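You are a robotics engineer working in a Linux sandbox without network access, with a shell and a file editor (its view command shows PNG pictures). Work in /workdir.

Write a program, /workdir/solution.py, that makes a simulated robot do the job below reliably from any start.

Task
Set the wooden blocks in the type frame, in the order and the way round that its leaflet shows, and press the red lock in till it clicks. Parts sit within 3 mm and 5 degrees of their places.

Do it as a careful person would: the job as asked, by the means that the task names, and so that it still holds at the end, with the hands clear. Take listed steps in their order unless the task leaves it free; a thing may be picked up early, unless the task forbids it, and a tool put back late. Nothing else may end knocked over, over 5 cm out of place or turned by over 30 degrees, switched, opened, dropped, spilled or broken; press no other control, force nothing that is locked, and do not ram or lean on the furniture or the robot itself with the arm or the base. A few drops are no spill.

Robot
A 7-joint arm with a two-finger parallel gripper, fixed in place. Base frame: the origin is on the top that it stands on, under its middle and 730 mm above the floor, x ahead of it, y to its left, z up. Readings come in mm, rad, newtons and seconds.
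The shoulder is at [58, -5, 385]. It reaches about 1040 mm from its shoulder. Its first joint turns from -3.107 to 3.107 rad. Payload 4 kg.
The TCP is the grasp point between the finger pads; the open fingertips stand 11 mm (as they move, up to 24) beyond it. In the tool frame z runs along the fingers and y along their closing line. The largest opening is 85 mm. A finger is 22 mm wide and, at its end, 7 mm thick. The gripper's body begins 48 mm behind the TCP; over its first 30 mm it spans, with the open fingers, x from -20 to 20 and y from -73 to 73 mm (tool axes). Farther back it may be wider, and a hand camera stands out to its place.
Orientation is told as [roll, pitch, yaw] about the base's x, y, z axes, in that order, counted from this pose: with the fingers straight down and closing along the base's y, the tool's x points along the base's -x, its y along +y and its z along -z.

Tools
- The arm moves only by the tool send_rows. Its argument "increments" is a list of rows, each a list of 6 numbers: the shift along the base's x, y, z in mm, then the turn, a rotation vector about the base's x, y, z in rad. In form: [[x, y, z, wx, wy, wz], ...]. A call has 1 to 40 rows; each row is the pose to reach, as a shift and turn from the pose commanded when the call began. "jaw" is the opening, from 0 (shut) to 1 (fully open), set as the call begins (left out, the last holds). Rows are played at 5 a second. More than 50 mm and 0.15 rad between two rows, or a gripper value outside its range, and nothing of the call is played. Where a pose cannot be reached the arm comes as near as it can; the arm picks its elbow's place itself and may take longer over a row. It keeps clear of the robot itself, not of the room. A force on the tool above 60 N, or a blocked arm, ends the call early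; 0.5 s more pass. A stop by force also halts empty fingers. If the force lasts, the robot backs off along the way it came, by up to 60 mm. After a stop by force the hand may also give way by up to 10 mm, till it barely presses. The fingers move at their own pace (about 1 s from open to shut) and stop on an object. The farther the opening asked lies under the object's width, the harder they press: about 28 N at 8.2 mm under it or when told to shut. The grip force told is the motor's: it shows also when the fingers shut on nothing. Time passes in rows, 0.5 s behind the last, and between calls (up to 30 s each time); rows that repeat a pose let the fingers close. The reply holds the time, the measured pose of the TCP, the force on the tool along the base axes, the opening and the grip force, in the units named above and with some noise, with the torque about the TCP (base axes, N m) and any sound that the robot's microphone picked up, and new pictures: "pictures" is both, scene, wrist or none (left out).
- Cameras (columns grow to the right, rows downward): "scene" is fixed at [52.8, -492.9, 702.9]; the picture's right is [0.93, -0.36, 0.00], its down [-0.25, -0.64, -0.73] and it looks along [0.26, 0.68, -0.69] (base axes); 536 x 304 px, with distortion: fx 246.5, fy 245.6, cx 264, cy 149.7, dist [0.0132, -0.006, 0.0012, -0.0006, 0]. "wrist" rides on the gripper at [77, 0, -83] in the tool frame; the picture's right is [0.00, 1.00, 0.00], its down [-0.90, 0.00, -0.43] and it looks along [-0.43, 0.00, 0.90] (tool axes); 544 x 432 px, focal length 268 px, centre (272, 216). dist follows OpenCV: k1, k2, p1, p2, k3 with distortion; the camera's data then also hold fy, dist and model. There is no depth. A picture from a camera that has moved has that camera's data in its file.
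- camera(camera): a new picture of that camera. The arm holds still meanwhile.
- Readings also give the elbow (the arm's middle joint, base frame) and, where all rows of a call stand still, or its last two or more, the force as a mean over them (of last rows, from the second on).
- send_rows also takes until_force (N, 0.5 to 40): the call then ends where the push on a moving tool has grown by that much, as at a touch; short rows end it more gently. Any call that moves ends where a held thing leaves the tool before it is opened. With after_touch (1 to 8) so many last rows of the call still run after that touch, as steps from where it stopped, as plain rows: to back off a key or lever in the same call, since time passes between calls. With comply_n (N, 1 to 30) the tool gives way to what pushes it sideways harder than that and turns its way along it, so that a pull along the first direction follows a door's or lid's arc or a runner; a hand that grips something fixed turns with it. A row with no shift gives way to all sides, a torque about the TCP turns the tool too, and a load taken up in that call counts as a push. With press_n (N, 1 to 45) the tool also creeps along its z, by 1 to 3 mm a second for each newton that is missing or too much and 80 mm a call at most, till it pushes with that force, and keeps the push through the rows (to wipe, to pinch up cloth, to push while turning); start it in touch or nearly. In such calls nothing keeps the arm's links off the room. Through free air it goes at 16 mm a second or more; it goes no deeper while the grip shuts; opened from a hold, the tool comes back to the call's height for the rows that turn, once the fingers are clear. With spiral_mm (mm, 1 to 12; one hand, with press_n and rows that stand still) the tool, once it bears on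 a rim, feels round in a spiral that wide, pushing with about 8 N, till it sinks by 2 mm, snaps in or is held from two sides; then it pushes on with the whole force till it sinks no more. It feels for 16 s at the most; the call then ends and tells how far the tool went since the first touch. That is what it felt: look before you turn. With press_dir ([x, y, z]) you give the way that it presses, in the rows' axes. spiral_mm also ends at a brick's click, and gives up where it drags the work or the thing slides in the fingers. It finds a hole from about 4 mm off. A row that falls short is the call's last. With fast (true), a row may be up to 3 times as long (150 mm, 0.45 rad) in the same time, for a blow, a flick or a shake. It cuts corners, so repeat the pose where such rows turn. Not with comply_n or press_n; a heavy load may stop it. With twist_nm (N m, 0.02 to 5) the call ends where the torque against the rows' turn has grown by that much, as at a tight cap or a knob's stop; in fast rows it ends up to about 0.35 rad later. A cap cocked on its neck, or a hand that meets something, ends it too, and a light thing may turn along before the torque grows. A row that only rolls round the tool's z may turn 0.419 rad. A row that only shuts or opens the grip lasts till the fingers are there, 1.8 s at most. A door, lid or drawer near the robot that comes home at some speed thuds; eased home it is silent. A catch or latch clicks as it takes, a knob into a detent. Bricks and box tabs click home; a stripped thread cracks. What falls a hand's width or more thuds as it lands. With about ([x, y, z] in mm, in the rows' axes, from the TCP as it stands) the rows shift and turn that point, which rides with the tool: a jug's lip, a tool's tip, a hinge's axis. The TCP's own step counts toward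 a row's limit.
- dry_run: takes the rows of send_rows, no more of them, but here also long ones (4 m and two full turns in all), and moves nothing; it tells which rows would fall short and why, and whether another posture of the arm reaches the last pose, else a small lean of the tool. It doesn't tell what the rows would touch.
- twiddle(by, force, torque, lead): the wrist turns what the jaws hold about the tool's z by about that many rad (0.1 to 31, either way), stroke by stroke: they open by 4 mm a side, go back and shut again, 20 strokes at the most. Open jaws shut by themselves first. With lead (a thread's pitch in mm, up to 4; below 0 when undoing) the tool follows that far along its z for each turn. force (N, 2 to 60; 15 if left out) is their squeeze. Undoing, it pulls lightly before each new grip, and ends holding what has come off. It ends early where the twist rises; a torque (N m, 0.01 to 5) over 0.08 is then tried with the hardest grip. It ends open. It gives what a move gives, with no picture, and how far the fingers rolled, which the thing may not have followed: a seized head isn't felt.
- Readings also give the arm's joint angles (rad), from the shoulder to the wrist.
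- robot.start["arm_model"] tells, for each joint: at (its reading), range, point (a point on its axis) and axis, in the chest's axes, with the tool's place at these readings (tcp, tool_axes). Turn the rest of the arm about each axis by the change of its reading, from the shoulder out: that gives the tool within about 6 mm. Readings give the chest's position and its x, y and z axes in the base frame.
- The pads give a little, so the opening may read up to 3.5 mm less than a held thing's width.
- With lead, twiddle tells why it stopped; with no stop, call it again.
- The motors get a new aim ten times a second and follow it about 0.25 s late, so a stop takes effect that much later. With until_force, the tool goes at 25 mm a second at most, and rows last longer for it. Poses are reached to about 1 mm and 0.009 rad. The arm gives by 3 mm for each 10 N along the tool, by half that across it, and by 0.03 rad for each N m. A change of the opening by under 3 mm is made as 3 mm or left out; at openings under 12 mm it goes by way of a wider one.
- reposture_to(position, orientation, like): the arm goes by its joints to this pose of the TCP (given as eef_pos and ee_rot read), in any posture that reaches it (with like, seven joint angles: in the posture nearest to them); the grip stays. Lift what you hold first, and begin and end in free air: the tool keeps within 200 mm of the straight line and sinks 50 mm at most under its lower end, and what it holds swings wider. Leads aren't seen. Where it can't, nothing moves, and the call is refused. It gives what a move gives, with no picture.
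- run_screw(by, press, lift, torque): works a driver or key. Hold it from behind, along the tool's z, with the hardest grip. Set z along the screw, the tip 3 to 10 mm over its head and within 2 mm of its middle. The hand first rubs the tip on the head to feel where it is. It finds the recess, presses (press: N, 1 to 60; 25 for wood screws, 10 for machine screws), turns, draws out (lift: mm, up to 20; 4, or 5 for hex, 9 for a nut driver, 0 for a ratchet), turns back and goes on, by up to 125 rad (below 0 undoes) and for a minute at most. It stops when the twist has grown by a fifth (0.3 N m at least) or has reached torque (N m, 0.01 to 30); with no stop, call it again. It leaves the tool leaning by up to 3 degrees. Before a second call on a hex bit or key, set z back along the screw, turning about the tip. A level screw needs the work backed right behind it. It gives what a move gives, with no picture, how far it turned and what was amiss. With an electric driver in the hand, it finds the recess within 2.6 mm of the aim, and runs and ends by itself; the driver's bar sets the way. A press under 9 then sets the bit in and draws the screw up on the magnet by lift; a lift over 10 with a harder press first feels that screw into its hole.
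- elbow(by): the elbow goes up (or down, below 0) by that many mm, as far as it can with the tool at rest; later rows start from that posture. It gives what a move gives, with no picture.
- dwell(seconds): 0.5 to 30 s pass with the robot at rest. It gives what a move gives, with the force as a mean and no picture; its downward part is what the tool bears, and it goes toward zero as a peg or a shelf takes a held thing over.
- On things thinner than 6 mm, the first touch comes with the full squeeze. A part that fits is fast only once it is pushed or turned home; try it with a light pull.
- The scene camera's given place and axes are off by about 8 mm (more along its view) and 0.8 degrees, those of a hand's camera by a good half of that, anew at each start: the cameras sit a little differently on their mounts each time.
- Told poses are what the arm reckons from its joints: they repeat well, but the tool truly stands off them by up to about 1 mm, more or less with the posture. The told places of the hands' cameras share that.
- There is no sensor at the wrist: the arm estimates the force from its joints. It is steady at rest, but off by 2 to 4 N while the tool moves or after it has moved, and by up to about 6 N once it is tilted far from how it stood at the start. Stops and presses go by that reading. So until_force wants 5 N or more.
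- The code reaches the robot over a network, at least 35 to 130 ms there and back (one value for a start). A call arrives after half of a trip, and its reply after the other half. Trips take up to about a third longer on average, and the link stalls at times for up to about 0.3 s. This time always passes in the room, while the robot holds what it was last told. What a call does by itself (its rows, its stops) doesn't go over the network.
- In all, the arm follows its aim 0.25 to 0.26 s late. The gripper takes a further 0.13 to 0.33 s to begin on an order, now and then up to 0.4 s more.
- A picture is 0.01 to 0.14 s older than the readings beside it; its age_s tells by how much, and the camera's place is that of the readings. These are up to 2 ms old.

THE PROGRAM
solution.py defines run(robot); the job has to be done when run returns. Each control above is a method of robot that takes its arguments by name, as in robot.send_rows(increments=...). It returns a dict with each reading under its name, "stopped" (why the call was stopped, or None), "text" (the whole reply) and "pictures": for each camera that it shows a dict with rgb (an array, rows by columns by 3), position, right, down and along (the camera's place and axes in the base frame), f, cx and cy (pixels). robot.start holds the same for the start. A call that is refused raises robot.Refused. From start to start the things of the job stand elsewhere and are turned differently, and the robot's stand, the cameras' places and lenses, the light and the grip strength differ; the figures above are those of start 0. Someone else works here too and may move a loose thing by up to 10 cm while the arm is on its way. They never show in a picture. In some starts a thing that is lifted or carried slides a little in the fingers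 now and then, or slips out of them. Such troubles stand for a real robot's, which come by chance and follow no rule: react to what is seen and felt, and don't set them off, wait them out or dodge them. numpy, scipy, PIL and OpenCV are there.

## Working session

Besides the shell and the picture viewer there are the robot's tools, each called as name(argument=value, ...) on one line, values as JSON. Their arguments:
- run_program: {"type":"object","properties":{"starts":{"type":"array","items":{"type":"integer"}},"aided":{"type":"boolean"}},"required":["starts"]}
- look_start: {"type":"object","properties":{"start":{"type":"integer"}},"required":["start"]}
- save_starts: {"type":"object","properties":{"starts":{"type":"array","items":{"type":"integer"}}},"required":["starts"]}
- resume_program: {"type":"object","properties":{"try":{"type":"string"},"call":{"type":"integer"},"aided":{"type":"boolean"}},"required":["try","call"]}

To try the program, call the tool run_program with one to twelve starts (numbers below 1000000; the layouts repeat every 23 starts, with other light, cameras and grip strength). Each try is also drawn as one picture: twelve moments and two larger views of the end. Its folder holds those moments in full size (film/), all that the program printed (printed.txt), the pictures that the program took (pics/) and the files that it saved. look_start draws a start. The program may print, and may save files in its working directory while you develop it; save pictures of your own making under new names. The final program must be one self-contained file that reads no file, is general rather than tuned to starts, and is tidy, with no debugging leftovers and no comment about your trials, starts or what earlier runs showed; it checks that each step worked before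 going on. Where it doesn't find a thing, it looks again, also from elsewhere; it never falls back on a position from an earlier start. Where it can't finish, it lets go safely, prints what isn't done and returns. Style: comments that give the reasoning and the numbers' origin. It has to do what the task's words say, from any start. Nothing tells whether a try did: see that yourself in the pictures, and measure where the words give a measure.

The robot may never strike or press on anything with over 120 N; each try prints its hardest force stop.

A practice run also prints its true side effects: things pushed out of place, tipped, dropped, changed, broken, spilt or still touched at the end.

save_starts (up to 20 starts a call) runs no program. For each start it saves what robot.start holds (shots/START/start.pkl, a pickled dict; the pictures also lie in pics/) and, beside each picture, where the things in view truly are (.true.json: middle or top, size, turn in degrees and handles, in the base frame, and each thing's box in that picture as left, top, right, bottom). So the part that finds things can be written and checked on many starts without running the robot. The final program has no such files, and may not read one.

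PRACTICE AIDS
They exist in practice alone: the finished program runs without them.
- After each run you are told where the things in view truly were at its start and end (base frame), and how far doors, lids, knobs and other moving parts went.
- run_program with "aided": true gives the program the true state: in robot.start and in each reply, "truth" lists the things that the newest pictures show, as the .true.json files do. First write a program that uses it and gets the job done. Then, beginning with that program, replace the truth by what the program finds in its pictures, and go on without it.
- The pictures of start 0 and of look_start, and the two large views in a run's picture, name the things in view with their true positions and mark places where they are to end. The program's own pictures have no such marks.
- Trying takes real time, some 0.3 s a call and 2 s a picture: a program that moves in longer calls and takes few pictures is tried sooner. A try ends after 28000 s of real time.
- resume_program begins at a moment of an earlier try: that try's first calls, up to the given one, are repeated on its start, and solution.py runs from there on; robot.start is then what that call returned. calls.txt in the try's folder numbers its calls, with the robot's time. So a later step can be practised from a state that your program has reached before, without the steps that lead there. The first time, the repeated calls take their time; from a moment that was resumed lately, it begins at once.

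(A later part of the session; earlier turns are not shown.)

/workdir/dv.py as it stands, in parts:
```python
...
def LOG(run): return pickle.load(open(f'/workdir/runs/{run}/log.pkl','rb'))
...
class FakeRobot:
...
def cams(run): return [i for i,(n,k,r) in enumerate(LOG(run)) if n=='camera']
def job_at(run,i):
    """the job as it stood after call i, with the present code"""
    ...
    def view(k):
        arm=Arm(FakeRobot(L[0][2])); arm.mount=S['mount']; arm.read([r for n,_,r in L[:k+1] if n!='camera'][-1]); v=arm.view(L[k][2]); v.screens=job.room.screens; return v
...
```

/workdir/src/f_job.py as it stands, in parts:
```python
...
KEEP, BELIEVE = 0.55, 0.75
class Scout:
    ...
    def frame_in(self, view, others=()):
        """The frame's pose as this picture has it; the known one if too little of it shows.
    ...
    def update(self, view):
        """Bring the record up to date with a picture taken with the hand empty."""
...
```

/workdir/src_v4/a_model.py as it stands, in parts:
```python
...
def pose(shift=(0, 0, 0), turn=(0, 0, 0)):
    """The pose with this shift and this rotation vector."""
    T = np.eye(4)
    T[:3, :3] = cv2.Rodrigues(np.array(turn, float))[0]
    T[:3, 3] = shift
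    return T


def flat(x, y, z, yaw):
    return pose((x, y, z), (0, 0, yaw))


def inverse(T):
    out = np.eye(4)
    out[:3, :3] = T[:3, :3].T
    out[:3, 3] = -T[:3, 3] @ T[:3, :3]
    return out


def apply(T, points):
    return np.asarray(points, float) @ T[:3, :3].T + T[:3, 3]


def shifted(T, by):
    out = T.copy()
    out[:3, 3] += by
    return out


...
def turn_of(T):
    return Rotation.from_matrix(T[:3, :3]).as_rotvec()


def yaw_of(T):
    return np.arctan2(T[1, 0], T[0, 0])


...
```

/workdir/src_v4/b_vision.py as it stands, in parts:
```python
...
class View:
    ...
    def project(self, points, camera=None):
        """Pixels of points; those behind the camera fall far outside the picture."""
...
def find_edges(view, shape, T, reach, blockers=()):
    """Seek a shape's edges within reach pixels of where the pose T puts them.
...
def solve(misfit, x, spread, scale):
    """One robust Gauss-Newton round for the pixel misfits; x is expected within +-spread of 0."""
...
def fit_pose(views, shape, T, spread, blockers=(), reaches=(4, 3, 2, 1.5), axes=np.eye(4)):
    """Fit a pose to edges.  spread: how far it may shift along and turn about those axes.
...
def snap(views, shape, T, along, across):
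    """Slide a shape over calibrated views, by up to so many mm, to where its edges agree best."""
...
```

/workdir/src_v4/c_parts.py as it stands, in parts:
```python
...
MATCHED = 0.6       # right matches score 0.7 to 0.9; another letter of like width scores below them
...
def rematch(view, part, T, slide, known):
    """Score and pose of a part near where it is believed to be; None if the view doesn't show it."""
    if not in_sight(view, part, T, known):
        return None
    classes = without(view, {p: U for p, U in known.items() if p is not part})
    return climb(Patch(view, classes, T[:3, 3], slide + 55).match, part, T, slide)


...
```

```bash
cd /workdir && export OMP_NUM_THREADS=1 OPENBLAS_NUM_THREADS=1 && cat > t28.py <<'EOF'
from dv import *
import os
note=lambda *a:None
def alone(view,things,known):
    out={}
    for t,T in things.items():
        if t is FrameShape: T=snap([view],t,T,8,8)
        else:
            m=rematch(view,t,T,8,known)
            if not m or m[0]<MATCHED: continue
            T=m[1]
        T,s=fit_pose([view],t,T,(3,3,3,0.01,0.01,0.1),reaches=(2,2))
        if s>KEEP: out[view,t]=find_edges(view,t,T,1.5)
    return out
def cal2(views,things,mount,found,sig):
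    n=len(things)
    x=np.r_[mount[:3,3],turn_of(mount),np.zeros(3*n+3*len(views))]
    spread=np.array([5,5,5,.008,.008,.008]+[20,20,.2]*n+[sig]*3*len(views))
    def unpack(x):
        r=x[6:].reshape(-1,3); m=pose(x[:3],x[3:6])
        return m,{t:T@flat(a,b,0,c) for (t,T),(a,b,c) in zip(things.items(),r)},{v:shifted(v.told@m,d) for v,d in zip(views,r[n:])}
    def misfit(x):
        _,P,C=unpack(x)
        return np.concatenate([np.sum((v.project(apply(P[t],p),C[v])-uv)*nn,1) for (v,t),(p,uv,nn,_) in found.items() if v in C])
    for sc in (1,0.5): x,rest=solve(misfit,x,spread,sc)
    m,P,_=unpack(x); return m,P,np.mean(abs(rest)<1)
tot={}
for run in sorted(os.listdir('runs')):
    if not run.startswith('027'): continue
    cs=cams(run); L=LOG(run); j=job_at(run,cs[6]+1); vs=[j.view(c) for c in cs]; things={**j.parts,FrameShape:j.room.frame}
    t=time.time(); found={}
    for v in vs[:11]: found.update(alone(v,things,j.parts))
    t=time.time()-t
    res={'now':(j.arm.mount,things,0)}
    for name,idx,sig in (('H+L',range(7),0.5),('H+100 s0',[0,1,2,7,8,9,10],0.01),('H+100 s.2',[0,1,2,7,8,9,10],0.2),('H+100',[0,1,2,7,8,9,10],0.5),('all',range(11),0.5)):
        res[name]=cal2([vs[i] for i in idx],things,j.arm.mount,found,sig)
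    print(run,len(vs),'%.1fs'%t)
    for name,(m,P,s) in res.items():
        F=P[FrameShape]; offs=[]
        for v in vs[11:]:
            v.pose=v.told@m; j.room.frame=F; D=inverse(F)@j.scout.frame_in(v); x=apply(inverse(F),v.eye)[0]
            offs.append(apply(D,(110*np.sign(x),0,0))[1])
        ye=(np.degrees(yaw_of(F))+22.5)%45-22.5; tot.setdefault(name,[[],[]]); tot[name][0]+=offs; tot[name][1].append(ye)
        if name in('now','H+100'): print('  %-8s'%name,'%.2f'%s,m[:3,3].round(1),(turn_of(m)*1e3).round(),'yaw %.2f'%ye,np.round(offs,1))
for n,(o,y) in tot.items(): print(n,'across rms %.2f max %.2f  yaw rms %.2f'%(np.sqrt(np.mean(np.square(o))),np.abs(o).max(),np.sqrt(np.mean(np.square(y)))))
EOF
python3 t28.py
```

```text
027_start12 14 2.7s
frame 0.80 [-0.17  2.94  0.  ] [ 0.    0.01 -1.06]
frame 0.94 [-0.6   1.14  0.  ] [-0.   -0.01 -1.1 ]
frame 0.82 [0.79 2.2  0.  ] [-0.    0.01 -2.41]
  now      0.00 [ 1.3  5.  -9.2] [  5.  -5. -10.] yaw 0.35 [3.1 1.  2.5]
frame 0.77 [-0.19  1.75  0.  ] [ 0.    0.01 -0.51]
frame 0.93 [-0.5   0.77  0.  ] [-0.   -0.01  0.76]
frame 0.79 [0.28 1.27 0.  ] [-0.    0.01 -1.13]
frame 0.91 [0.14 2.01 0.  ] [-0.   0.   5.8]
frame 0.91 [-0.37  1.02  0.  ] [-0.   -0.    4.19]
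frame 0.89 [0.52 0.78 0.  ] [-0.    0.01  5.02]
frame 0.89 [0.13 1.86 0.  ] [0.   0.   1.29]
frame 0.94 [-0.26  0.91  0.  ] [-0.   -0.    0.98]
frame 0.88 [0.61 0.82 0.  ] [-0.    0.01  0.71]
frame 0.80 [0.13 1.92 0.  ] [0.   0.   1.18]
frame 0.94 [-0.16  0.78  0.  ] [-0.   -0.    0.71]
frame 0.84 [0.6  0.88 0.  ] [0.   0.01 0.49]
  H+100    0.95 [ 1.3  4.1 -9.3] [ 2. -6. -6.] yaw 0.05 [1.8 0.9 0.8]
frame 0.83 [-0.03  1.36  0.  ] [ 0.    0.   -1.03]
frame 0.94 [-0.38  0.6   0.  ] [-0.   -0.01  0.51]
frame 0.84 [0.42 0.75 0.  ] [-0.    0.01 -0.64]
027_start35 14 2.9s
frame 0.97 [-0.03 -0.29  0.  ] [0.   0.   0.99]
frame 0.98 [-0.46 -0.33  0.  ] [-0.   -0.    0.42]
frame 0.98 [ 0.33 -0.69 -0.  ] [0.   0.   0.48]
  now      0.00 [ 0.  -0.6  3.9] [-4. -1.  6.] yaw -0.00 [-0.4 -0.3 -0.7]
frame 0.99 [-0.01 -0.33  0.  ] [0.   0.   0.71]
frame 0.93 [-0.47 -0.52  0.  ] [-0.   -0.01  0.51]
frame 0.98 [ 0.59 -0.6   0.  ] [0.   0.01 0.48]
frame 0.92 [ 0.16 -0.35 -0.  ] [-0.  -0.   1.3]
frame 0.97 [-0.1  -0.35  0.  ] [-0.   -0.    1.01]
frame 0.98 [ 0.53 -0.76  0.  ] [0.   0.   1.11]
frame 0.94 [ 0.03 -0.39  0.  ] [-0.    0.    1.22]
frame 0.96 [-0.2  -0.42  0.  ] [-0.   -0.    0.95]
frame 0.98 [ 0.53 -0.75  0.  ] [0.   0.01 0.99]
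frame 0.96 [-0.03 -0.41  0.  ] [-0.    0.    0.92]
frame 0.93 [-0.28 -0.48  0.  ] [-0.   -0.01  0.81]
frame 0.98 [ 0.56 -0.71  0.  ] [0.   0.01 0.8 ]
  H+100    0.97 [ 0.1 -0.4  3.3] [-3. -1.  6.] yaw -0.00 [-0.5 -0.4 -0.8]
frame 0.97 [-0.02 -0.35  0.  ] [0.   0.   0.73]
frame 0.94 [-0.35 -0.46  0.  ] [-0.   -0.01  0.51]
frame 0.98 [ 0.57 -0.61  0.  ] [0.   0.01 0.52]
027_start46 12 2.6s
frame 0.96 [-0.1  -0.35  0.  ] [-0.   -0.    1.11]
  now      0.00 [-4.5 -0.9  8.2] [-2. -3.  3.] yaw 0.01 [-0.2]
frame 0.96 [ 0.13 -0.45  0.  ] [-0.   -0.    1.49]
frame 0.96 [ 0.14 -0.26  0.  ] [ 0.   -0.    1.59]
frame 0.96 [ 0.12 -0.26  0.  ] [-0.   -0.    1.73]
frame 0.96 [ 0.02 -0.27  0.  ] [-0.   -0.    1.97]
  H+100    0.96 [-4.6 -1.1  7.8] [-3. -3.  4.] yaw -0.10 [-0.1]
frame 0.96 [ 0.02 -0.33  0.  ] [-0.   -0.    1.55]
027_start48 14 2.7s
frame 1.00 [ 0.09 -0.35 -0.  ] [ 0.   -0.    1.04]
frame 0.98 [-0.49  0.34  0.  ] [-0.   -0.   -0.41]
frame 0.97 [-0.01 -0.19  0.  ] [-0.    0.    0.67]
  now      0.00 [3.4 6.  6.3] [ -1. -10.  -1.] yaw -0.09 [-0.5  0.3 -0.3]
frame 1.00 [ 0.06 -0.51  0.  ] [0.   0.   1.26]
frame 0.98 [-0.35  0.1   0.  ] [-0.   -0.   -0.27]
frame 0.96 [ 0.06 -0.17  0.  ] [-0.    0.    0.37]
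frame 1.00 [ 0.1  -0.51 -0.  ] [ 0.   -0.    1.24]
frame 0.98 [-0.42 -0.13  0.  ] [-0.   -0.   -0.53]
frame 0.97 [-0.01 -0.04  0.  ] [-0.    0.    0.66]
frame 1.00 [ 0.09 -0.49  0.  ] [ 0.   -0.    1.39]
frame 0.98 [-0.4 -0.1  0. ] [-0.   -0.   -0.36]
frame 0.97 [ 0.04 -0.09  0.  ] [-0.    0.    0.65]
frame 1.00 [ 0.1 -0.5  0. ] [ 0.   -0.    1.47]
frame 0.98 [-0.31 -0.14  0.  ] [-0.   -0.   -0.18]
frame 0.97 [ 0.06 -0.1   0.  ] [-0.    0.    0.62]
  H+100    0.97 [3.5 6.  5.7] [-1. -9. -2.] yaw -0.03 [-0.7 -0.2 -0.2]
frame 1.00 [ 0.13 -0.52  0.  ] [ 0.   -0.    1.27]
frame 0.98 [-0.26 -0.02  0.  ] [-0.   -0.   -0.34]
frame 0.96 [ 0.15 -0.11  0.  ] [-0.    0.    0.45]
027_start51 12 3.0s
frame 0.96 [-0.1  -0.33 -0.  ] [-0.   -0.   -1.16]
  now      0.00 [2.2 2.4 0.4] [8. 4. 3.] yaw 0.13 [-0.5]
frame 0.96 [-0.03 -0.24  0.  ] [-0.   -0.   -0.75]
frame 0.96 [-0.22 -0.07 -0.  ] [-0.   -0.   -0.97]
frame 0.96 [-0.33 -0.16  0.  ] [-0.   -0.   -0.13]
frame 0.96 [-0.33 -0.18  0.  ] [-0.   -0.    0.08]
  H+100    0.98 [ 2.1  2.6 -0.3] [8. 5. 4.] yaw 0.03 [-0.2]
frame 0.96 [-0.15 -0.23  0.  ] [-0.   -0.   -0.18]
027_start52 14 2.6s
frame 0.93 [ 0.25 -0.04 -0.  ] [ 0.   -0.    0.55]
frame 0.99 [-0.06  0.   -0.  ] [ 0.   -0.    0.44]
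frame 0.99 [ 0.61  0.04 -0.  ] [0.   0.   1.07]
  now      0.00 [ 1.1 -1.3  8.7] [-8.  5. 17.] yaw -0.06 [-0.1  0.  -0.1]
frame 0.93 [ 0.34 -0.3   0.  ] [-0.    0.   -1.02]
frame 0.97 [ 0.06 -0.23  0.  ] [ 0.   -0.    0.98]
frame 0.99 [ 0.47 -0.07  0.  ] [-0.    0.01  1.06]
frame 0.94 [ 0.21 -0.17 -0.  ] [ 0.  -0.   0.4]
frame 0.99 [-0.14 -0.01 -0.  ] [ 0.   -0.    0.21]
frame 1.00 [ 0.45  0.09 -0.  ] [0.   0.   0.85]
frame 0.99 [ 0.33 -0.18 -0.  ] [-0.   -0.    0.05]
frame 0.99 [-0.1  -0.04 -0.  ] [ 0.   -0.    0.85]
frame 1.00 [ 0.42 -0.02 -0.  ] [-0.    0.    1.18]
frame 0.98 [ 0.33 -0.22  0.  ] [-0.    0.   -0.05]
frame 0.99 [-0.04 -0.11  0.  ] [-0.   -0.    1.13]
frame 1.00 [ 0.41 -0.03  0.  ] [-0.    0.    1.27]
  H+100    0.96 [ 1.1 -1.4  8. ] [-9.  6. 17.] yaw -0.08 [-0.2  0.  -0.2]
frame 0.98 [ 0.32 -0.23  0.  ] [-0.    0.   -0.36]
frame 0.99 [-0.06 -0.13  0.  ] [-0.   -0.    0.87]
frame 1.00 [ 0.43 -0.07  0.  ] [-0.    0.    1.01]
027_start54 15 2.4s
frame 0.95 [-0.06 -0.08  0.  ] [-0.   -0.   -0.28]
frame 0.98 [-0.62 -0.04 -0.  ] [-0.   -0.   -0.88]
frame 0.98 [-0.4   0.06 -0.  ] [-0.    0.   -0.47]
frame 0.97 [ 0.21  0.14 -0.  ] [ 0.    0.   -1.41]
  now      0.00 [ 3.  -0.9 -1. ] [-3. -5.  6.] yaw 0.09 [-0.1 -0.1  0.   0.3]
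frame 0.95 [-0.06 -0.05  0.  ] [-0.    0.    0.41]
frame 0.98 [-0.45 -0.08  0.  ] [-0.   -0.   -1.09]
frame 0.98 [-0.3  -0.08  0.  ] [-0.   -0.   -0.57]
frame 0.97 [ 0.19 -0.06  0.  ] [-0.    0.   -1.78]
frame 0.94 [ 0.04 -0.04 -0.  ] [-0.   -0.   -0.54]
frame 0.98 [-0.48 -0.04 -0.  ] [-0.   -0.   -1.09]
frame 0.99 [-0.35 -0.14 -0.  ] [-0.    0.   -0.53]
frame 0.97 [ 0.33  0.   -0.  ] [ 0.    0.   -1.52]
frame 0.96 [-0.03 -0.21  0.  ] [-0.    0.   -0.26]
frame 0.98 [-0.46 -0.15  0.  ] [-0.   -0.   -0.95]
frame 0.98 [-0.28 -0.15 -0.  ] [-0.    0.   -0.48]
frame 0.97 [ 0.3  -0.12  0.  ] [-0.    0.   -1.51]
frame 0.96 [-0.09 -0.16  0.  ] [-0.   0.   0.7]
frame 0.98 [-0.48 -0.22  0.  ] [-0.   -0.   -0.86]
frame 0.98 [-0.25 -0.3   0.  ] [-0.   -0.    0.25]
frame 0.97 [ 0.24 -0.19  0.  ] [-0.    0.   -1.54]
  H+100    0.97 [ 2.9 -1.  -1.9] [-3. -5.  6.] yaw 0.07 [-0.2 -0.3 -0.3 -0. ]
frame 0.95 [-0.03 -0.08  0.  ] [-0.    0.    0.65]
frame 0.98 [-0.42 -0.14  0.  ] [-0.   -0.   -0.92]
frame 0.98 [-0.26 -0.18  0.  ] [-0.    0.   -0.48]
frame 0.97 [ 0.27 -0.12  0.  ] [-0.    0.   -1.56]
027_start58 14 3.8s
frame 0.93 [ 0.05 -0.17  0.  ] [-0.    0.    0.69]
frame 0.96 [-0.6  -0.25  0.  ] [-0.   -0.01 -0.33]
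frame 0.97 [ 0.65 -0.22  0.  ] [-0.    0.01  0.3 ]
  now      0.00 [-0.1 -2.9 -0.9] [1. 8. 2.] yaw 0.00 [-0.2 -0.3 -0.3]
frame 0.91 [0.01 0.04 0.  ] [-0.    0.    0.84]
frame 0.94 [-0.56 -0.17  0.  ] [-0.   -0.01 -0.34]
frame 0.96 [ 0.59 -0.31  0.  ] [-0.    0.01  0.04]
frame 0.95 [ 0.32  0.02 -0.  ] [ 0.   -0.    1.37]
frame 0.97 [-0.21 -0.05  0.  ] [ 0.   -0.   -0.32]
frame 0.98 [ 0.56 -0.31 -0.  ] [0.  0.  0.7]
frame 0.95 [ 0.29  0.03 -0.  ] [ 0.   -0.    1.43]
frame 0.97 [-0.28 -0.05  0.  ] [-0.   -0.    0.02]
frame 0.97 [ 0.56 -0.35  0.  ] [0.   0.   0.76]
frame 0.92 [0.25 0.07 0.  ] [-0.   -0.    1.23]
frame 0.96 [-0.31 -0.04  0.  ] [-0.   -0.   -0.01]
frame 0.97 [ 0.55 -0.36  0.  ] [-0.   0.   0.5]
  H+100    0.97 [-0.4 -3.2 -1. ] [1. 8. 2.] yaw -0.01 [-0.1 -0.  -0.4]
frame 0.92 [0.19 0.04 0.  ] [-0.   -0.    1.08]
frame 0.96 [-0.42 -0.11  0.  ] [-0.   -0.01 -0.23]
frame 0.97 [ 0.61 -0.29  0.  ] [-0.    0.    0.34]
now across rms 0.93 max 3.05  yaw rms 0.14
H+L across rms 0.60 max 1.80  yaw rms 0.06
H+100 s0 across rms 0.54 max 1.48  yaw rms 0.11
H+100 s.2 across rms 0.56 max 1.72  yaw rms 0.06
H+100 across rms 0.56 max 1.79  yaw rms 0.06
all across rms 0.49 max 1.47  yaw rms 0.05
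```

```bash
cd /workdir && ls && wc -l src/*.py && cat final.sh build.sh
```

```text
__pycache__
build.sh
cal.py
cal2.py
cal3.py
dev.py
dv.py
ed.py
final.sh
lib0.py
lint.py
pics
rep.py
rp.py
runs
shim.py
shots
sol_final1.py
solution.py
src
src_v1
src_v2
src_v3
src_v4
start0
t1.py
t10.py
t11.py
t12.py
t13.py
t14.py
t15.py
t16.py
t17.py
t18.py
t19.py
t2.py
t20.py
t21.py
t22.py
t23.py
t24.py
t25.py
t26.py
t27.py
t28.py
t3.py
t4.py
t5.py
t6.py
t7.py
t8.py
t9.py
tmp
  301 src/a_model.py
  279 src/b_vision.py
  238 src/c_parts.py
  178 src/d_arm.py
  283 src/e_plan.py
  520 src/f_job.py
 1799 total
cd /workdir; cat src/*.py | grep -v '^ *note(' > solution.py; python3 -m py_compile solution.py
cd /workdir; cat src/*.py shim.py > solution.py; python3 -m py_compile solution.py
```

```bash
cd /workdir && cat src/a_model.py src/b_vision.py
```

```text
"""Set the wood type in its frame as the leaflet shows, and press the red lock home.

The leaflet reads "set mirror-wise, from the left": drop, T, N, I, R, P, leaf, all
upright when the frame's brass pin is on the right, and last the lock, onto the pin.

The program finds the frame, calibrates the hand camera on it, and then takes part
after part: look, grip by the two ends, measure how it sits in the fingers, lower it
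into the channel by feel, slide it up to its neighbour, look again.  A part that can't
go straight in (out of the wrist's range, hemmed in, tumbled) is first set down afresh;
one that is moved or lost is sought again.  The row is looked over before it is locked.

Lengths are mm, angles rad, forces N.  A pose is a 4 x 4 matrix in the base frame.
"""
import copy
import functools
import itertools

import cv2
import numpy as np
from scipy.spatial.transform import Rotation

# ---------------------------------------------------------------- poses

X, Y, Z = np.eye(3)


def pose(shift=(0, 0, 0), turn=(0, 0, 0)):
    """The pose with this shift and this rotation vector."""
    T = np.eye(4)
    T[:3, :3] = cv2.Rodrigues(np.array(turn, float))[0]
    T[:3, 3] = shift
    return T


def flat(x, y, z, yaw):
    return pose((x, y, z), (0, 0, yaw))


def inverse(T):
    out = np.eye(4)
    out[:3, :3] = T[:3, :3].T
    out[:3, 3] = -T[:3, 3] @ T[:3, :3]
    return out


def apply(T, points):
    return np.asarray(points, float) @ T[:3, :3].T + T[:3, 3]


def shifted(T, by):
    out = T.copy()
    out[:3, 3] += by
    return out


def turned(T, by):
    """The pose turned about its own origin by a rotation vector in base axes."""
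    out = pose(turn=by) @ T
    out[:3, 3] = T[:3, 3]
    return out


def turn_of(T):
    return Rotation.from_matrix(T[:3, :3]).as_rotvec()


def yaw_of(T):
    return np.arctan2(T[1, 0], T[0, 0])


def tilt_of(T):
    return np.arccos(np.clip(T[2, 2], -1, 1))


def wrap(angle):
    return (angle + np.pi) % (2 * np.pi) - np.pi


def gap(A, B):
    """Distance and angle between two poses."""
    return np.linalg.norm(A[:3, 3] - B[:3, 3]), np.linalg.norm(turn_of(inverse(A) @ B))


def unit(v):
    return v / (np.linalg.norm(v, axis=-1, keepdims=True) + 1e-12)


CUBE = np.array(list(itertools.product((-1, 1), repeat=3)), float)


def loft(spacing, a, b):
    """Points filling the solid between two rectangles, each (x from, to, y from, to, z)."""
    a, b, points = np.array(a, float), np.array(b, float), []

    def between(low, high):
        return np.linspace(low, high, int(np.ceil(abs(high - low) / spacing)) + 1)

    for z in between(a[4], b[4]):
        x0, x1, y0, y1, _ = a + (b - a) * (z - a[4]) / (b[4] - a[4])
        points += itertools.product(between(x0, x1), between(y0, y1), [z])
    return np.array(points)


class Box:
    """A cuboid between two corners given in the axes of a pose."""

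    def __init__(self, T, low, high):
        self.into = inverse(T @ pose(np.add(low, high) / 2))
        self.half = np.subtract(high, low) / 2

    def distance(self, points):
        """Signed distance of points from the surface, below 0 inside."""
        x, y, z = d = np.abs(self.into[:3, :3] @ points.T + self.into[:3, 3:]) - self.half[:, None]
        return np.sqrt((np.maximum(d, 0) ** 2).sum(0)) + np.minimum(np.maximum(np.maximum(x, y), z), 0)

    def hides(self, eye, points):
        """Which points lie behind the box, seen from the eye (slab test)."""
        start = apply(self.into, eye)
        way = apply(self.into, points) - start + 1e-9
        a, b = (-self.half - start) / way, (self.half - start) / way
        enter, leave = np.minimum(a, b).max(1), np.maximum(a, b).min(1)
        return (enter < leave) & (enter < 0.99) & (leave > 0)


class Post:
    """An upright cylinder on the bench."""

    def __init__(self, x, y, radius, top):
        self.x, self.y, self.radius, self.top = x, y, radius, top

    def distance(self, points):
        return np.maximum(np.hypot(points[:, 0] - self.x, points[:, 1] - self.y) - self.radius,
                          points[:, 2] - self.top)


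# ---------------------------------------------------------------- the things of the job
# Sizes are those of the things themselves: outlines measured in calibrated hand-camera
# pictures, heights by touch.  A part's origin is its middle; x runs along the row
# toward the pin, y toward the top of the letter, z out of the printing face.

LENGTH, BODY, RELIEF = 50.0, 21.0, 2.3
NEUTRAL, WOOD, RUDDY, UNKNOWN = range(4)        # colour classes; ruddy is pink or red


def arc(x, y, radius, start, end, n=7):
    a = np.radians(np.linspace(start, end, n))
    return list(zip(x + radius * np.cos(a), y + radius * np.sin(a)))


def along_outline(outline, spacing):
    """Points on a closed polygon's sides, clear of its corners, and the sides' directions."""
    points, ways = [], []
    for a, b in zip(outline, np.roll(outline, -1, axis=0)):
        n = max(1, int(np.linalg.norm(b - a) / spacing))
        points += [a + (b - a) * (i + 1) / (n + 1) for i in range(n)]
        ways += [unit(b - a)] * n
    return np.array(points), np.array(ways)


class Part:
    """A block or the lock.  The glyph is its outline (anticlockwise), then any hole (clockwise)."""

    def __init__(self, name, width, glyph=(), ink=UNKNOWN, colour=WOOD, either_way=False, bevel=0.1):
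        self.name, self.width, self.ink, self.colour = name, width, ink, colour
        self.either_way = either_way            # the same after half a turn
        self.bevel = bevel                      # its rounded edges show this far inside its size
        self.half = np.array([width, LENGTH, BODY]) / 2
        self.corners = CUBE * self.half
        w, l, h = self.half
        self.body = loft(12, (-w, w, -l, l, -h), (-w, w, -l, l, h))
        self.glyph = [np.c_[g, np.full(len(g), BODY / 2)] for g in glyph]

    def box(self, T):
        return Box(T, -self.half, self.half + (RELIEF if self.glyph else 0) * Z)

    def lowest(self, T):
        """The height of its lowest point at a pose."""
        return apply(T, np.vstack([self.corners, *(g + RELIEF * Z for g in self.glyph)]))[:, 2].min()

    def edges(self, eye):
        """The edges seen from the eye: points, directions, and the brighter side if it is known."""
        points, ways, brighter = [], [], []
        steps = np.linspace(-0.8, 0.8, 11)[:, None]
        for axis, s, t in itertools.product(range(3), (-1, 1), (-1, 1)):
            way, a, b = np.roll(np.eye(3), -axis, axis=0) * [[1], [s], [t]]
            middle = (a + b) * (self.half - self.bevel)
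            low, high = sorted(unit(eye - middle) @ n for n in (a, b))
            # A face seen at a grazing angle has two edges too close to tell apart.
            if high > 0.15 and not 0 < low < 0.15:
                points.append(middle + steps * way * self.half)
                ways.append(np.tile(way, (len(steps), 1)))
                brighter.append(np.zeros((len(steps), 3)))
        if unit(eye)[2] > 0.3:
            for outline in self.glyph:
                p, w = along_outline(outline, 3.0)
                # The relief's walls are inked: where they show, the ink ends at their foot.
                p[np.sum(np.cross(w, Z) * (eye - p), axis=1) < 0, 2] += RELIEF
                points.append(p)
                ways.append(w)
                brighter.append(np.cross(w, Z))
        return np.vstack(points), np.vstack(ways), np.vstack(brighter)


BLOCKS = [
    Part("drop", 27, [[(0, 19)] + arc(0, -8, 9.6, 159, 381, 10)], ink=RUDDY),
    Part("T", 31, [[(13, 20), (-13, 20), (-13, 12.5), (-3.75, 12.5), (-3.75, -20), (3.75, -20),
                    (3.75, 12.5), (13, 12.5)]]),
    Part("N", 40, [[(17.5, 20), (10.3, 20), (-10, -7.2), (-10, 20), (-17.5, 20), (-17.5, -20),
                    (-10.3, -20), (10, 7.2), (10, -20), (17.5, -20)]], either_way=True),
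    Part("I", 19, [[(3.75, 20), (-3.75, 20), (-3.75, -20), (3.75, -20)]], either_way=True),
    Part("R", 37, [[(16, 20)] + arc(-3.5, 7.5, 12.5, 90, 264)
                   + [(-15.2, -20), (-7.2, -20), (2.8, -5), (8.5, -5), (8.5, -20), (16, -20)],
                   [(8.5, 2.5)] + arc(-3.5, 7.5, 5, 270, 90, 5) + [(8.5, 12.5)]]),
    Part("P", 34, [[(14.5, 20)] + arc(-2, 7.5, 12.5, 90, 270) + [(7, -5), (7, -20), (14.5, -20)],
                   [(7, 2.5)] + arc(-2, 7.5, 5, 270, 90, 5) + [(7, 12.5)]]),
    Part("leaf", 44, [[(-10.5, 17.6), (-12.4, 10.5), (-11.9, 4.3), (-9.3, -2), (-4.6, -7),
                       (1, -10.5), (6.3, -11.6), (10.8, -19.3), (12.8, -17.7), (8.4, -9.5),
                       (9.4, -2.6), (8.3, 3.7), (5.4, 9.3), (0.4, 14.3), (-5.3, 17.1)]], ink=RUDDY),
]
LOCK = Part("lock", 24, colour=RUDDY, either_way=True, bevel=0.3)
PARTS = BLOCKS + [LOCK]

# The frame: origin on the bench under its middle, x toward the pin, y toward the leaflet.
FLOOR, RIM = 8.0, 18.0                          # heights of the channel's floor and of its rim
INNER, OUTER, PLATE = (129.4, 25.5), (141.4, 37.5), (163.4, 43.5)       # half sizes
PIN_X, PIN_TOP = 117.0, 21.0


class FrameShape:
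    """The frame's edges, with the way the brightness steps across each."""

    @staticmethod
    def edges(eye):
        points, ways, brighter = [], [], []
        for (a, b), facing in ((INNER, -1), (OUTER, 1)):
            p, w = along_outline(np.array([(a, b, RIM), (-a, b, RIM), (-a, -b, RIM), (a, -b, RIM)]),
                                 4.0)
            normal = np.cross(w, Z) * facing
            slant = np.sum(unit(eye - p) * normal, axis=1)
            # The rim's top is darker than the plate, and its walls are darker still.  A wall
            # under 1.5 pixels wide (of 268 to the radian) is lost in the blur.
            wide = slant * (RIM - FLOOR) / np.linalg.norm(eye - p, axis=1) > 1.5 / 268
            for chosen, drop, sign in ((slant < 0, 0, 1), (wide, 0, -1), (wide, RIM - FLOOR, 1)):
                points.append(p[chosen] - drop * Z)
                ways.append(w[chosen])
                brighter.append(normal[chosen] * sign)
        return np.vstack(points), np.vstack(ways), np.vstack(brighter)

    @staticmethod
    def boxes(T):
        (a, b), (c, d) = INNER, OUTER
        return [Box(T, (-c, b, 0), (c, d, RIM)), Box(T, (-c, -d, 0), (c, -b, RIM)),
                Box(T, (a, -d, 0), (c, d, RIM)), Box(T, (-c, -d, 0), (-a, d, RIM)),
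                Box(T, (-PLATE[0], -PLATE[1], 0), (*PLATE, FLOOR))]


class Leaflet:
    """A 420 x 297 sheet on a stand.  Origin in the middle of its foot, y the way it leans."""

    SLOPE = pose(turn=np.radians(63) * X)

    @classmethod
    def edges(cls, eye):
        p, w = along_outline(np.array([(210, 0, 0), (210, 297, 0), (-210, 297, 0), (-210, 0, 0.0)]), 8)
        return apply(cls.SLOPE, p), apply(cls.SLOPE, w), apply(cls.SLOPE, np.cross(Z, w))

    @classmethod
    def box(cls, T):
        """The sheet and the stand behind it, 2 mm larger for the fit's error."""
        return Box(T @ cls.SLOPE, (-212, -2, -175), (212, 299, 2))


# ---------------------------------------------------------------- the hand

FINGER = 11.0                                   # half a finger's width
CAMERA = np.array([77.0, 0.0, -83.0])


def tip_reach(opening):
    """How far the fingertips stand beyond the TCP: they swing on an arc (felt on the bench)."""
    return np.interp(opening, (0, 17, 34, 51, 68, 85), (24.0, 24.3, 23.1, 21.0, 17.0, 11.0))


def finger_pieces(opening):
    """The convex pieces of both fingers, as points in tool axes."""
    h, tip = opening / 2, tip_reach(opening)
    knuckle = (-20, 20, 5, max(h + 31, 68), -52)
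    pieces = [loft(5.5, (-FINGER, FINGER, h, h + 7.5, tip), (-FINGER, FINGER, h, h + 7.5, tip - 39)),
              loft(8, (-7.5, 7.5, h + 7, h + 12, tip - 6), (-8, 8, h + 7, h + 19, tip - 36)),
              loft(14, (-19, 19, h - 3, h + 22, tip - 38), knuckle),
              loft(20, knuckle, (-20, 20, 0, 73, -78))]
    return pieces + [p * (1, -1, 1) for p in pieces]


@functools.lru_cache(maxsize=None)
def hand_points(opening):
    """The fingers, the palm, the wrist up to its bend, and the camera."""
    return np.vstack(finger_pieces(opening) + [
        loft(25, (-38, 38, -45, 45, -78), (-45, 45, -45, 45, -160)),
        loft(45, (-45, 45, -45, 45, -160), (-50, 50, -60, 60, -330)),
        loft(20, (55, 100, -48, 48, -72), (40, 100, -48, 48, -115))])

# ---------------------------------------------------------------- pictures

def sample(image, uv, how=cv2.INTER_LINEAR, outside=0):
    """The image at pixel positions given as an array (rows, columns, 2)."""
    return cv2.remap(image, uv.astype(np.float32), None, how, borderValue=outside)


def fill(image, polygons, value):
    cv2.fillPoly(image, [np.round(p * 16).astype(np.int32) for p in polygons], value, shift=4)


def hull(uv):
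    return cv2.convexHull(uv.astype(np.float32))[:, 0]


def colour_classes(rgb):
    """Sort pixels into neutral, wood and ruddy by their ratios of red to green and to blue."""
    log = np.log(cv2.GaussianBlur(rgb, (0, 0), 0.6) + 12)
    rb, rg = log[..., 0] - log[..., 2], log[..., 0] - log[..., 1]
    # The bench is grey, so the pale pixels tell this camera's colour cast.
    pale = (np.abs(rb) < 0.35) & (np.abs(rg) < 0.2) & (log[..., 1] >= np.median(log[..., 1]))
    if pale.any():
        rb, rg = rb - np.median(rb[pale]), rg - np.median(rg[pale])
    # Log ratios (rb, rg) are about: wood (0.75, 0.22), pink (0.5, 1.0), red (1.2, 1.1).
    # The limits lie near half way from grey, where a blurred edge has its middle.
    classes = np.full(rb.shape, NEUTRAL, np.uint8)
    classes[rb > 0.33] = WOOD
    classes[(rg > 0.25) & (rg > 0.2 + 0.4 * rb)] = RUDDY
    return classes


class View:
    """A picture and where it was taken from."""

    def __init__(self, picture, mount=np.eye(4), tool=None, opening=None):
        axes = np.array([picture[k] for k in ("right", "down", "along")], float).T
        self.told = pose(picture["position"], Rotation.from_matrix(axes).as_rotvec())
        self.pose = self.told @ mount
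        self.focal = np.array([picture["f"], picture.get("fy", picture["f"])])
        self.centre = np.array([picture["cx"], picture["cy"]]) - 0.5    # to pixel middles
        self.k1 = picture["dist"][0] if "dist" in picture else 0.0      # the other terms are tiny
        self.rgb = np.asarray(picture["rgb"], np.float32)
        self.grey = np.log(self.rgb.mean(axis=2) + 12)
        self.open = np.zeros(self.grey.shape, np.uint8)                 # 1 where the room shows
        self.open[3:-3, 3:-3] = 1
        if tool is not None:
            for piece in finger_pieces(opening):
                fill(self.open, [hull(self.project(apply(tool, piece)))], 0)
            self.open = cv2.erode(self.open, np.ones((5, 5), np.uint8))
        self.screens = []                                               # boxes that block the sight
        self.classes = np.where(self.open, colour_classes(self.rgb), UNKNOWN).astype(np.uint8)

    @property
    def eye(self):
        return self.pose[:3, 3]

    def project(self, points, camera=None):
        """Pixels of points; those behind the camera fall far outside the picture."""
        camera = self.pose if camera is None else camera
        p = (points - camera[:3, 3]) @ camera[:3, :3]
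        xy = p[..., :2] / np.maximum(p[..., 2:], np.abs(p[..., :2]).max(-1, keepdims=True) / 4 + 1e-9)
        if self.k1:
            xy = xy * (1 + self.k1 * np.sum(xy ** 2, axis=-1, keepdims=True))
        return xy * self.focal + self.centre

    def on_level(self, uv, z):
        """Where a pixel's ray meets the level z (hand camera, which has no distortion)."""
        ray = self.pose[:3, :3] @ np.append((uv - self.centre) / self.focal, 1)
        return self.eye + ray * (z - self.eye[2]) / min(ray[2], -1e-3)

    def shows(self, points, blockers=()):
        seen = sample(self.open, self.project(points)[None], cv2.INTER_NEAREST)[0] > 0
        for box in (*self.screens, *blockers):
            seen &= ~box.hides(self.eye, points)
        return seen

    def share(self, point, colour):
        """How much of a level 4 mm patch round a point has this colour."""
        patch = point + np.array([(x, y, 0) for x in (-2, 0, 2) for y in (-2, 0, 2)])
        return np.mean(sample(self.classes, self.project(patch)[None], cv2.INTER_NEAREST) == colour)

    def from_above(self, T, xs, ys):
        """Log brightness and visibility on a grid in the plane z = 0 of a pose."""
        grid = np.stack(np.broadcast_arrays(xs[None, :], ys[:, None], 0.0), axis=-1)
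        uv = self.project(apply(T, grid))
        return sample(self.grey, uv), sample(self.open, uv, cv2.INTER_NEAREST)


# ---------------------------------------------------------------- fitting a shape to its edges

def find_edges(view, shape, T, reach, blockers=()):
    """Seek a shape's edges within reach pixels of where the pose T puts them.

    Gives the points found (in the shape's axes), their pixels, the edges' normals in the
    picture, and how many points should have been visible.
    """
    points, ways, brighter = shape.edges(apply(inverse(T), view.eye))
    world = apply(T, points)
    seen = view.shows(world, blockers)
    if not seen.any():
        return np.zeros((0, 3)), np.zeros((0, 2)), np.zeros((0, 2)), 0
    points = points[seen]
    uv = view.project(world[seen])
    way = unit(view.project(apply(T, points + ways[seen])) - uv)
    normal = way[:, ::-1] * (-1, 1)
    steps = np.arange(-reach - 1, reach + 1.01, 0.5)
    line = uv[:, None] + steps[None, :, None] * normal[:, None]
    profile = sum(sample(view.rgb, line + side * way[:, None], cv2.INTER_CUBIC)
                  for side in (-1.2, 0, 1.2)) / 3
    slope = profile[:, 2:] - profile[:, :-2]
    toward = view.project(apply(T, points + brighter[seen])) - uv
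    signed = slope.sum(axis=2) * np.sign(np.sum(toward * normal, axis=1))[:, None] / np.sqrt(3)
    slope = np.where(brighter[seen].any(axis=1)[:, None], signed, np.linalg.norm(slope, axis=2))
    before, here, after, steps = slope[:, :-2], slope[:, 1:-1], slope[:, 2:], steps[2:-2]
    # Peaks of 6 grey levels a pixel stand out from the grain; of those, near ones are preferred.
    merit = np.where((here >= before) & (here >= after) & (here > 6),
                     here * np.exp(-(steps / reach) ** 2), 0)
    at = np.arange(len(uv)), merit.argmax(axis=1)
    offset = steps[at[1]] + 0.25 * (before[at] - after[at]) / np.minimum(
        before[at] - 2 * here[at] + after[at], -1e-6)
    found = merit[at] > 0
    return points[found], (uv + offset[:, None] * normal)[found], normal[found], len(uv)


def solve(misfit, x, spread, scale):
    """One robust Gauss-Newton round for the pixel misfits; x is expected within +-spread of 0."""
    r = misfit(x)
    J = np.array([(misfit(x + 1e-5 * e) - r) / 1e-5 for e in np.eye(len(x))]).T
    prior, step = np.diag(1 / np.square(spread)), np.zeros(len(x))
    weight = np.ones(len(r))
    for _ in range(8):
        step = -np.linalg.solve(J.T @ (J * weight[:, None]) + prior, J.T @ (weight * r) + prior @ x)
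        weight = 1 / (1 + ((r + J @ step) / scale) ** 2)
    return x + step, r + J @ step


def fit_pose(views, shape, T, spread, blockers=(), reaches=(4, 3, 2, 1.5), axes=np.eye(4)):
    """Fit a pose to edges.  spread: how far it may shift along and turn about those axes.

    Gives the pose and the share of the visible edge points that lie within a pixel of it.
    """
    def moved(x):
        return shifted(turned(T, axes[:3, :3] @ x[3:]), axes[:3, :3] @ x[:3])

    def misfit(x):
        return np.concatenate([np.sum((v.project(apply(moved(x), p)) - uv) * n, axis=1)
                               for v, (p, uv, n, _) in zip(views, found)])

    x = np.zeros(6)
    for reach in reaches:
        found = [find_edges(v, shape, moved(x), reach, blockers) for v in views]
        if sum(len(f[0]) for f in found) < 15:
            return T, 0.0
        x, rest = solve(misfit, x, spread, reach / 4)
    return moved(x), np.sum(np.abs(rest) < 1) / sum(f[3] for f in found)


def on_bench(shift, turn):
    """The spread of a thing that lies level at a known height."""
    return np.array([shift, shift, 0.01, 1e-4, 1e-4, turn])


# ---------------------------------------------------------------- finding the frame

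def spot_frame(view):
    """The likeliest place of the frame in one picture, and a score up to 1.

    Seen from above, the rim is a closed dark line with brighter ground on both sides.
    """
    pitch = 2.5
    axis = np.arange(-800, 801, pitch)
    grey, visible = view.from_above(pose((0, 0, RIM)), axis, axis)
    grey = np.where(visible, cv2.GaussianBlur(grey, (0, 0), 0.7), np.nan).astype(np.float32)
    # The frame has to lie where the arm can work in it.
    radius = np.hypot(axis[None, :], axis[:, None])
    long, short = (int(round((i + o) / 2 / pitch)) for i, o in zip(INNER, OUTER))
    middle = (len(axis) - 1) / 2
    best = (-1.0, None)
    for degrees in np.arange(0, 180, 2.5):
        spin = cv2.getRotationMatrix2D((middle, middle), degrees, 1)
        image = cv2.warpAffine(grey, spin, grey.shape, borderValue=np.nan)
        sides = []
        for across, apart, size in ((0, short, (2 * long, 1)), (1, long, (1, 2 * short))):
            flank = np.minimum(np.roll(image, 6, across), np.roll(image, -6, across))
            # Capped, so that a long faint line counts for more than a short black one.
            line = cv2.blur(np.nan_to_num(np.clip((flank - image) / 0.2, -1, 1)), size)
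            sides.append([np.roll(line, s * apart, across) for s in (-1, 1)])
        score = 0.7 * np.minimum(*sides[0]) + 0.15 * (sides[1][0] + sides[1][1])
        score[(radius < 200) | (radius > 650)] = -1
        row, column = np.unravel_index(score.argmax(), score.shape)
        if score[row, column] > best[0]:
            T = pose(turn=np.radians(degrees) * Z) @ pose((axis[column], axis[row], 0))
            best = (score[row, column], T)
    return best


def snap(views, shape, T, along, across):
    """Slide a shape over calibrated views, by up to so many mm, to where its edges agree best."""
    for dx, dy, step, turn in ((along, across, 2.0, 0.015), (3, 3, 1.0, 0.004)):
        shifts = np.array([(x, y, 0) for x in np.arange(-dx, dx + 0.1, step)
                           for y in np.arange(-dy, dy + 0.1, step)])
        yaws = turn * np.arange(-4, 5)
        score = np.zeros((len(yaws), len(shifts)))
        for view in views:
            points, _, brighter = shape.edges(apply(inverse(T), view.eye))
            seen = view.shows(apply(T, points))
            if not seen.any():
                continue
            points, brighter = points[seen], brighter[seen]
            up = unit(view.project(apply(T, points + brighter)) - view.project(apply(T, points)))
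            grey = cv2.GaussianBlur(view.grey, (0, 0), 0.8)
            for row, yaw in zip(score, yaws):
                uv = view.project(apply(T, apply(pose(turn=yaw * Z), points) + shifts[:, None]))
                row += np.clip(sample(grey, uv + up) - sample(grey, uv - up), -0.2, 0.2).sum(1)
        i, j = np.unravel_index(score.argmax(), score.shape)
        T = T @ pose(shifts[j], yaws[i] * Z)
    return T


def calibrate(views, things, mount, reaches, guesses=None):
    """Fit the camera's true seat on the hand, and the poses of things on the bench, to the views.

    guesses[view, thing] is where that view alone puts the thing; if given, only those count.
    Gives the correction to the told camera pose, the poses, and the share of edges that fit.
    """
    x = np.r_[mount[:3, 3], turn_of(mount), np.zeros(3 * len(things))]
    # The seat is told to be off by about 5 mm and 0.5 degrees.
    spread = np.array([5, 5, 5, 0.01, 0.01, 0.01] + [20, 20, 0.2] * len(things))

    def unpack(x):
        return pose(x[:3], x[3:6]), {thing: T @ flat(dx, dy, 0, yaw) for (thing, T), (dx, dy, yaw)
                                     in zip(things.items(), x[6:].reshape(-1, 3))}

    def misfit(x):
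        mount, poses = unpack(x)
        return np.concatenate([np.sum((v.project(apply(poses[thing], p), v.told @ mount) - uv) * n, 1)
                               for (v, thing), (p, uv, n, _) in found.items()])

    for reach in reaches:
        near = guesses or {(v, thing): T for v in views for thing, T in unpack(x)[1].items()}
        found = {key: find_edges(*key, T, reach) for key, T in near.items()}
        x, rest = solve(misfit, x, spread, reach / 4)
        if not guesses:
            for view in views:
                view.pose = view.told @ unpack(x)[0]
    for view in views:
        view.pose = view.told @ unpack(x)[0]
    return *unpack(x), np.sum(np.abs(rest) < 1) / max(1, sum(f[3] for f in found.values()))


def brass_at(views, point):
    """How yellow a point is, as the mean over the views that show it."""
    return np.mean([v.share(point, WOOD) for v in views if v.shows(point + 2 * CUBE).all()] or [0])


def find_leaflet(views, frame):
    """The middle of the leaflet's foot (x along it, y toward the wall).

    It is a straight step from the grey bench up to white paper, 420 long, behind the frame.
    """
    pitch = 2.0
    xs, ys = np.arange(-500, 501, pitch), np.arange(44, 341, pitch)
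    best = (-np.inf, None)
    for yaw in np.radians(np.arange(-24, 25, 1.5)):
        T = frame @ pose(turn=yaw * Z)
        total, count = 0, 0
        for view in views:
            grey, visible = view.from_above(T, xs, ys)
            seen = visible[4:] & visible[:-4]
            total = total + np.clip((grey[4:] - grey[:-4]) / 0.25, -1, 1) * seen
            count = count + seen
        score = cv2.blur((total / np.maximum(count, 1)).astype(np.float32), (int(420 / pitch), 1),
                         borderType=cv2.BORDER_CONSTANT)
        row, column = np.unravel_index(score.argmax(), score.shape)
        if score[row, column] > best[0]:
            best = (score[row, column], T @ pose((xs[column], ys[row + 2], 0)))
    return snap(views, Leaflet, best[1], 50, 4)
```

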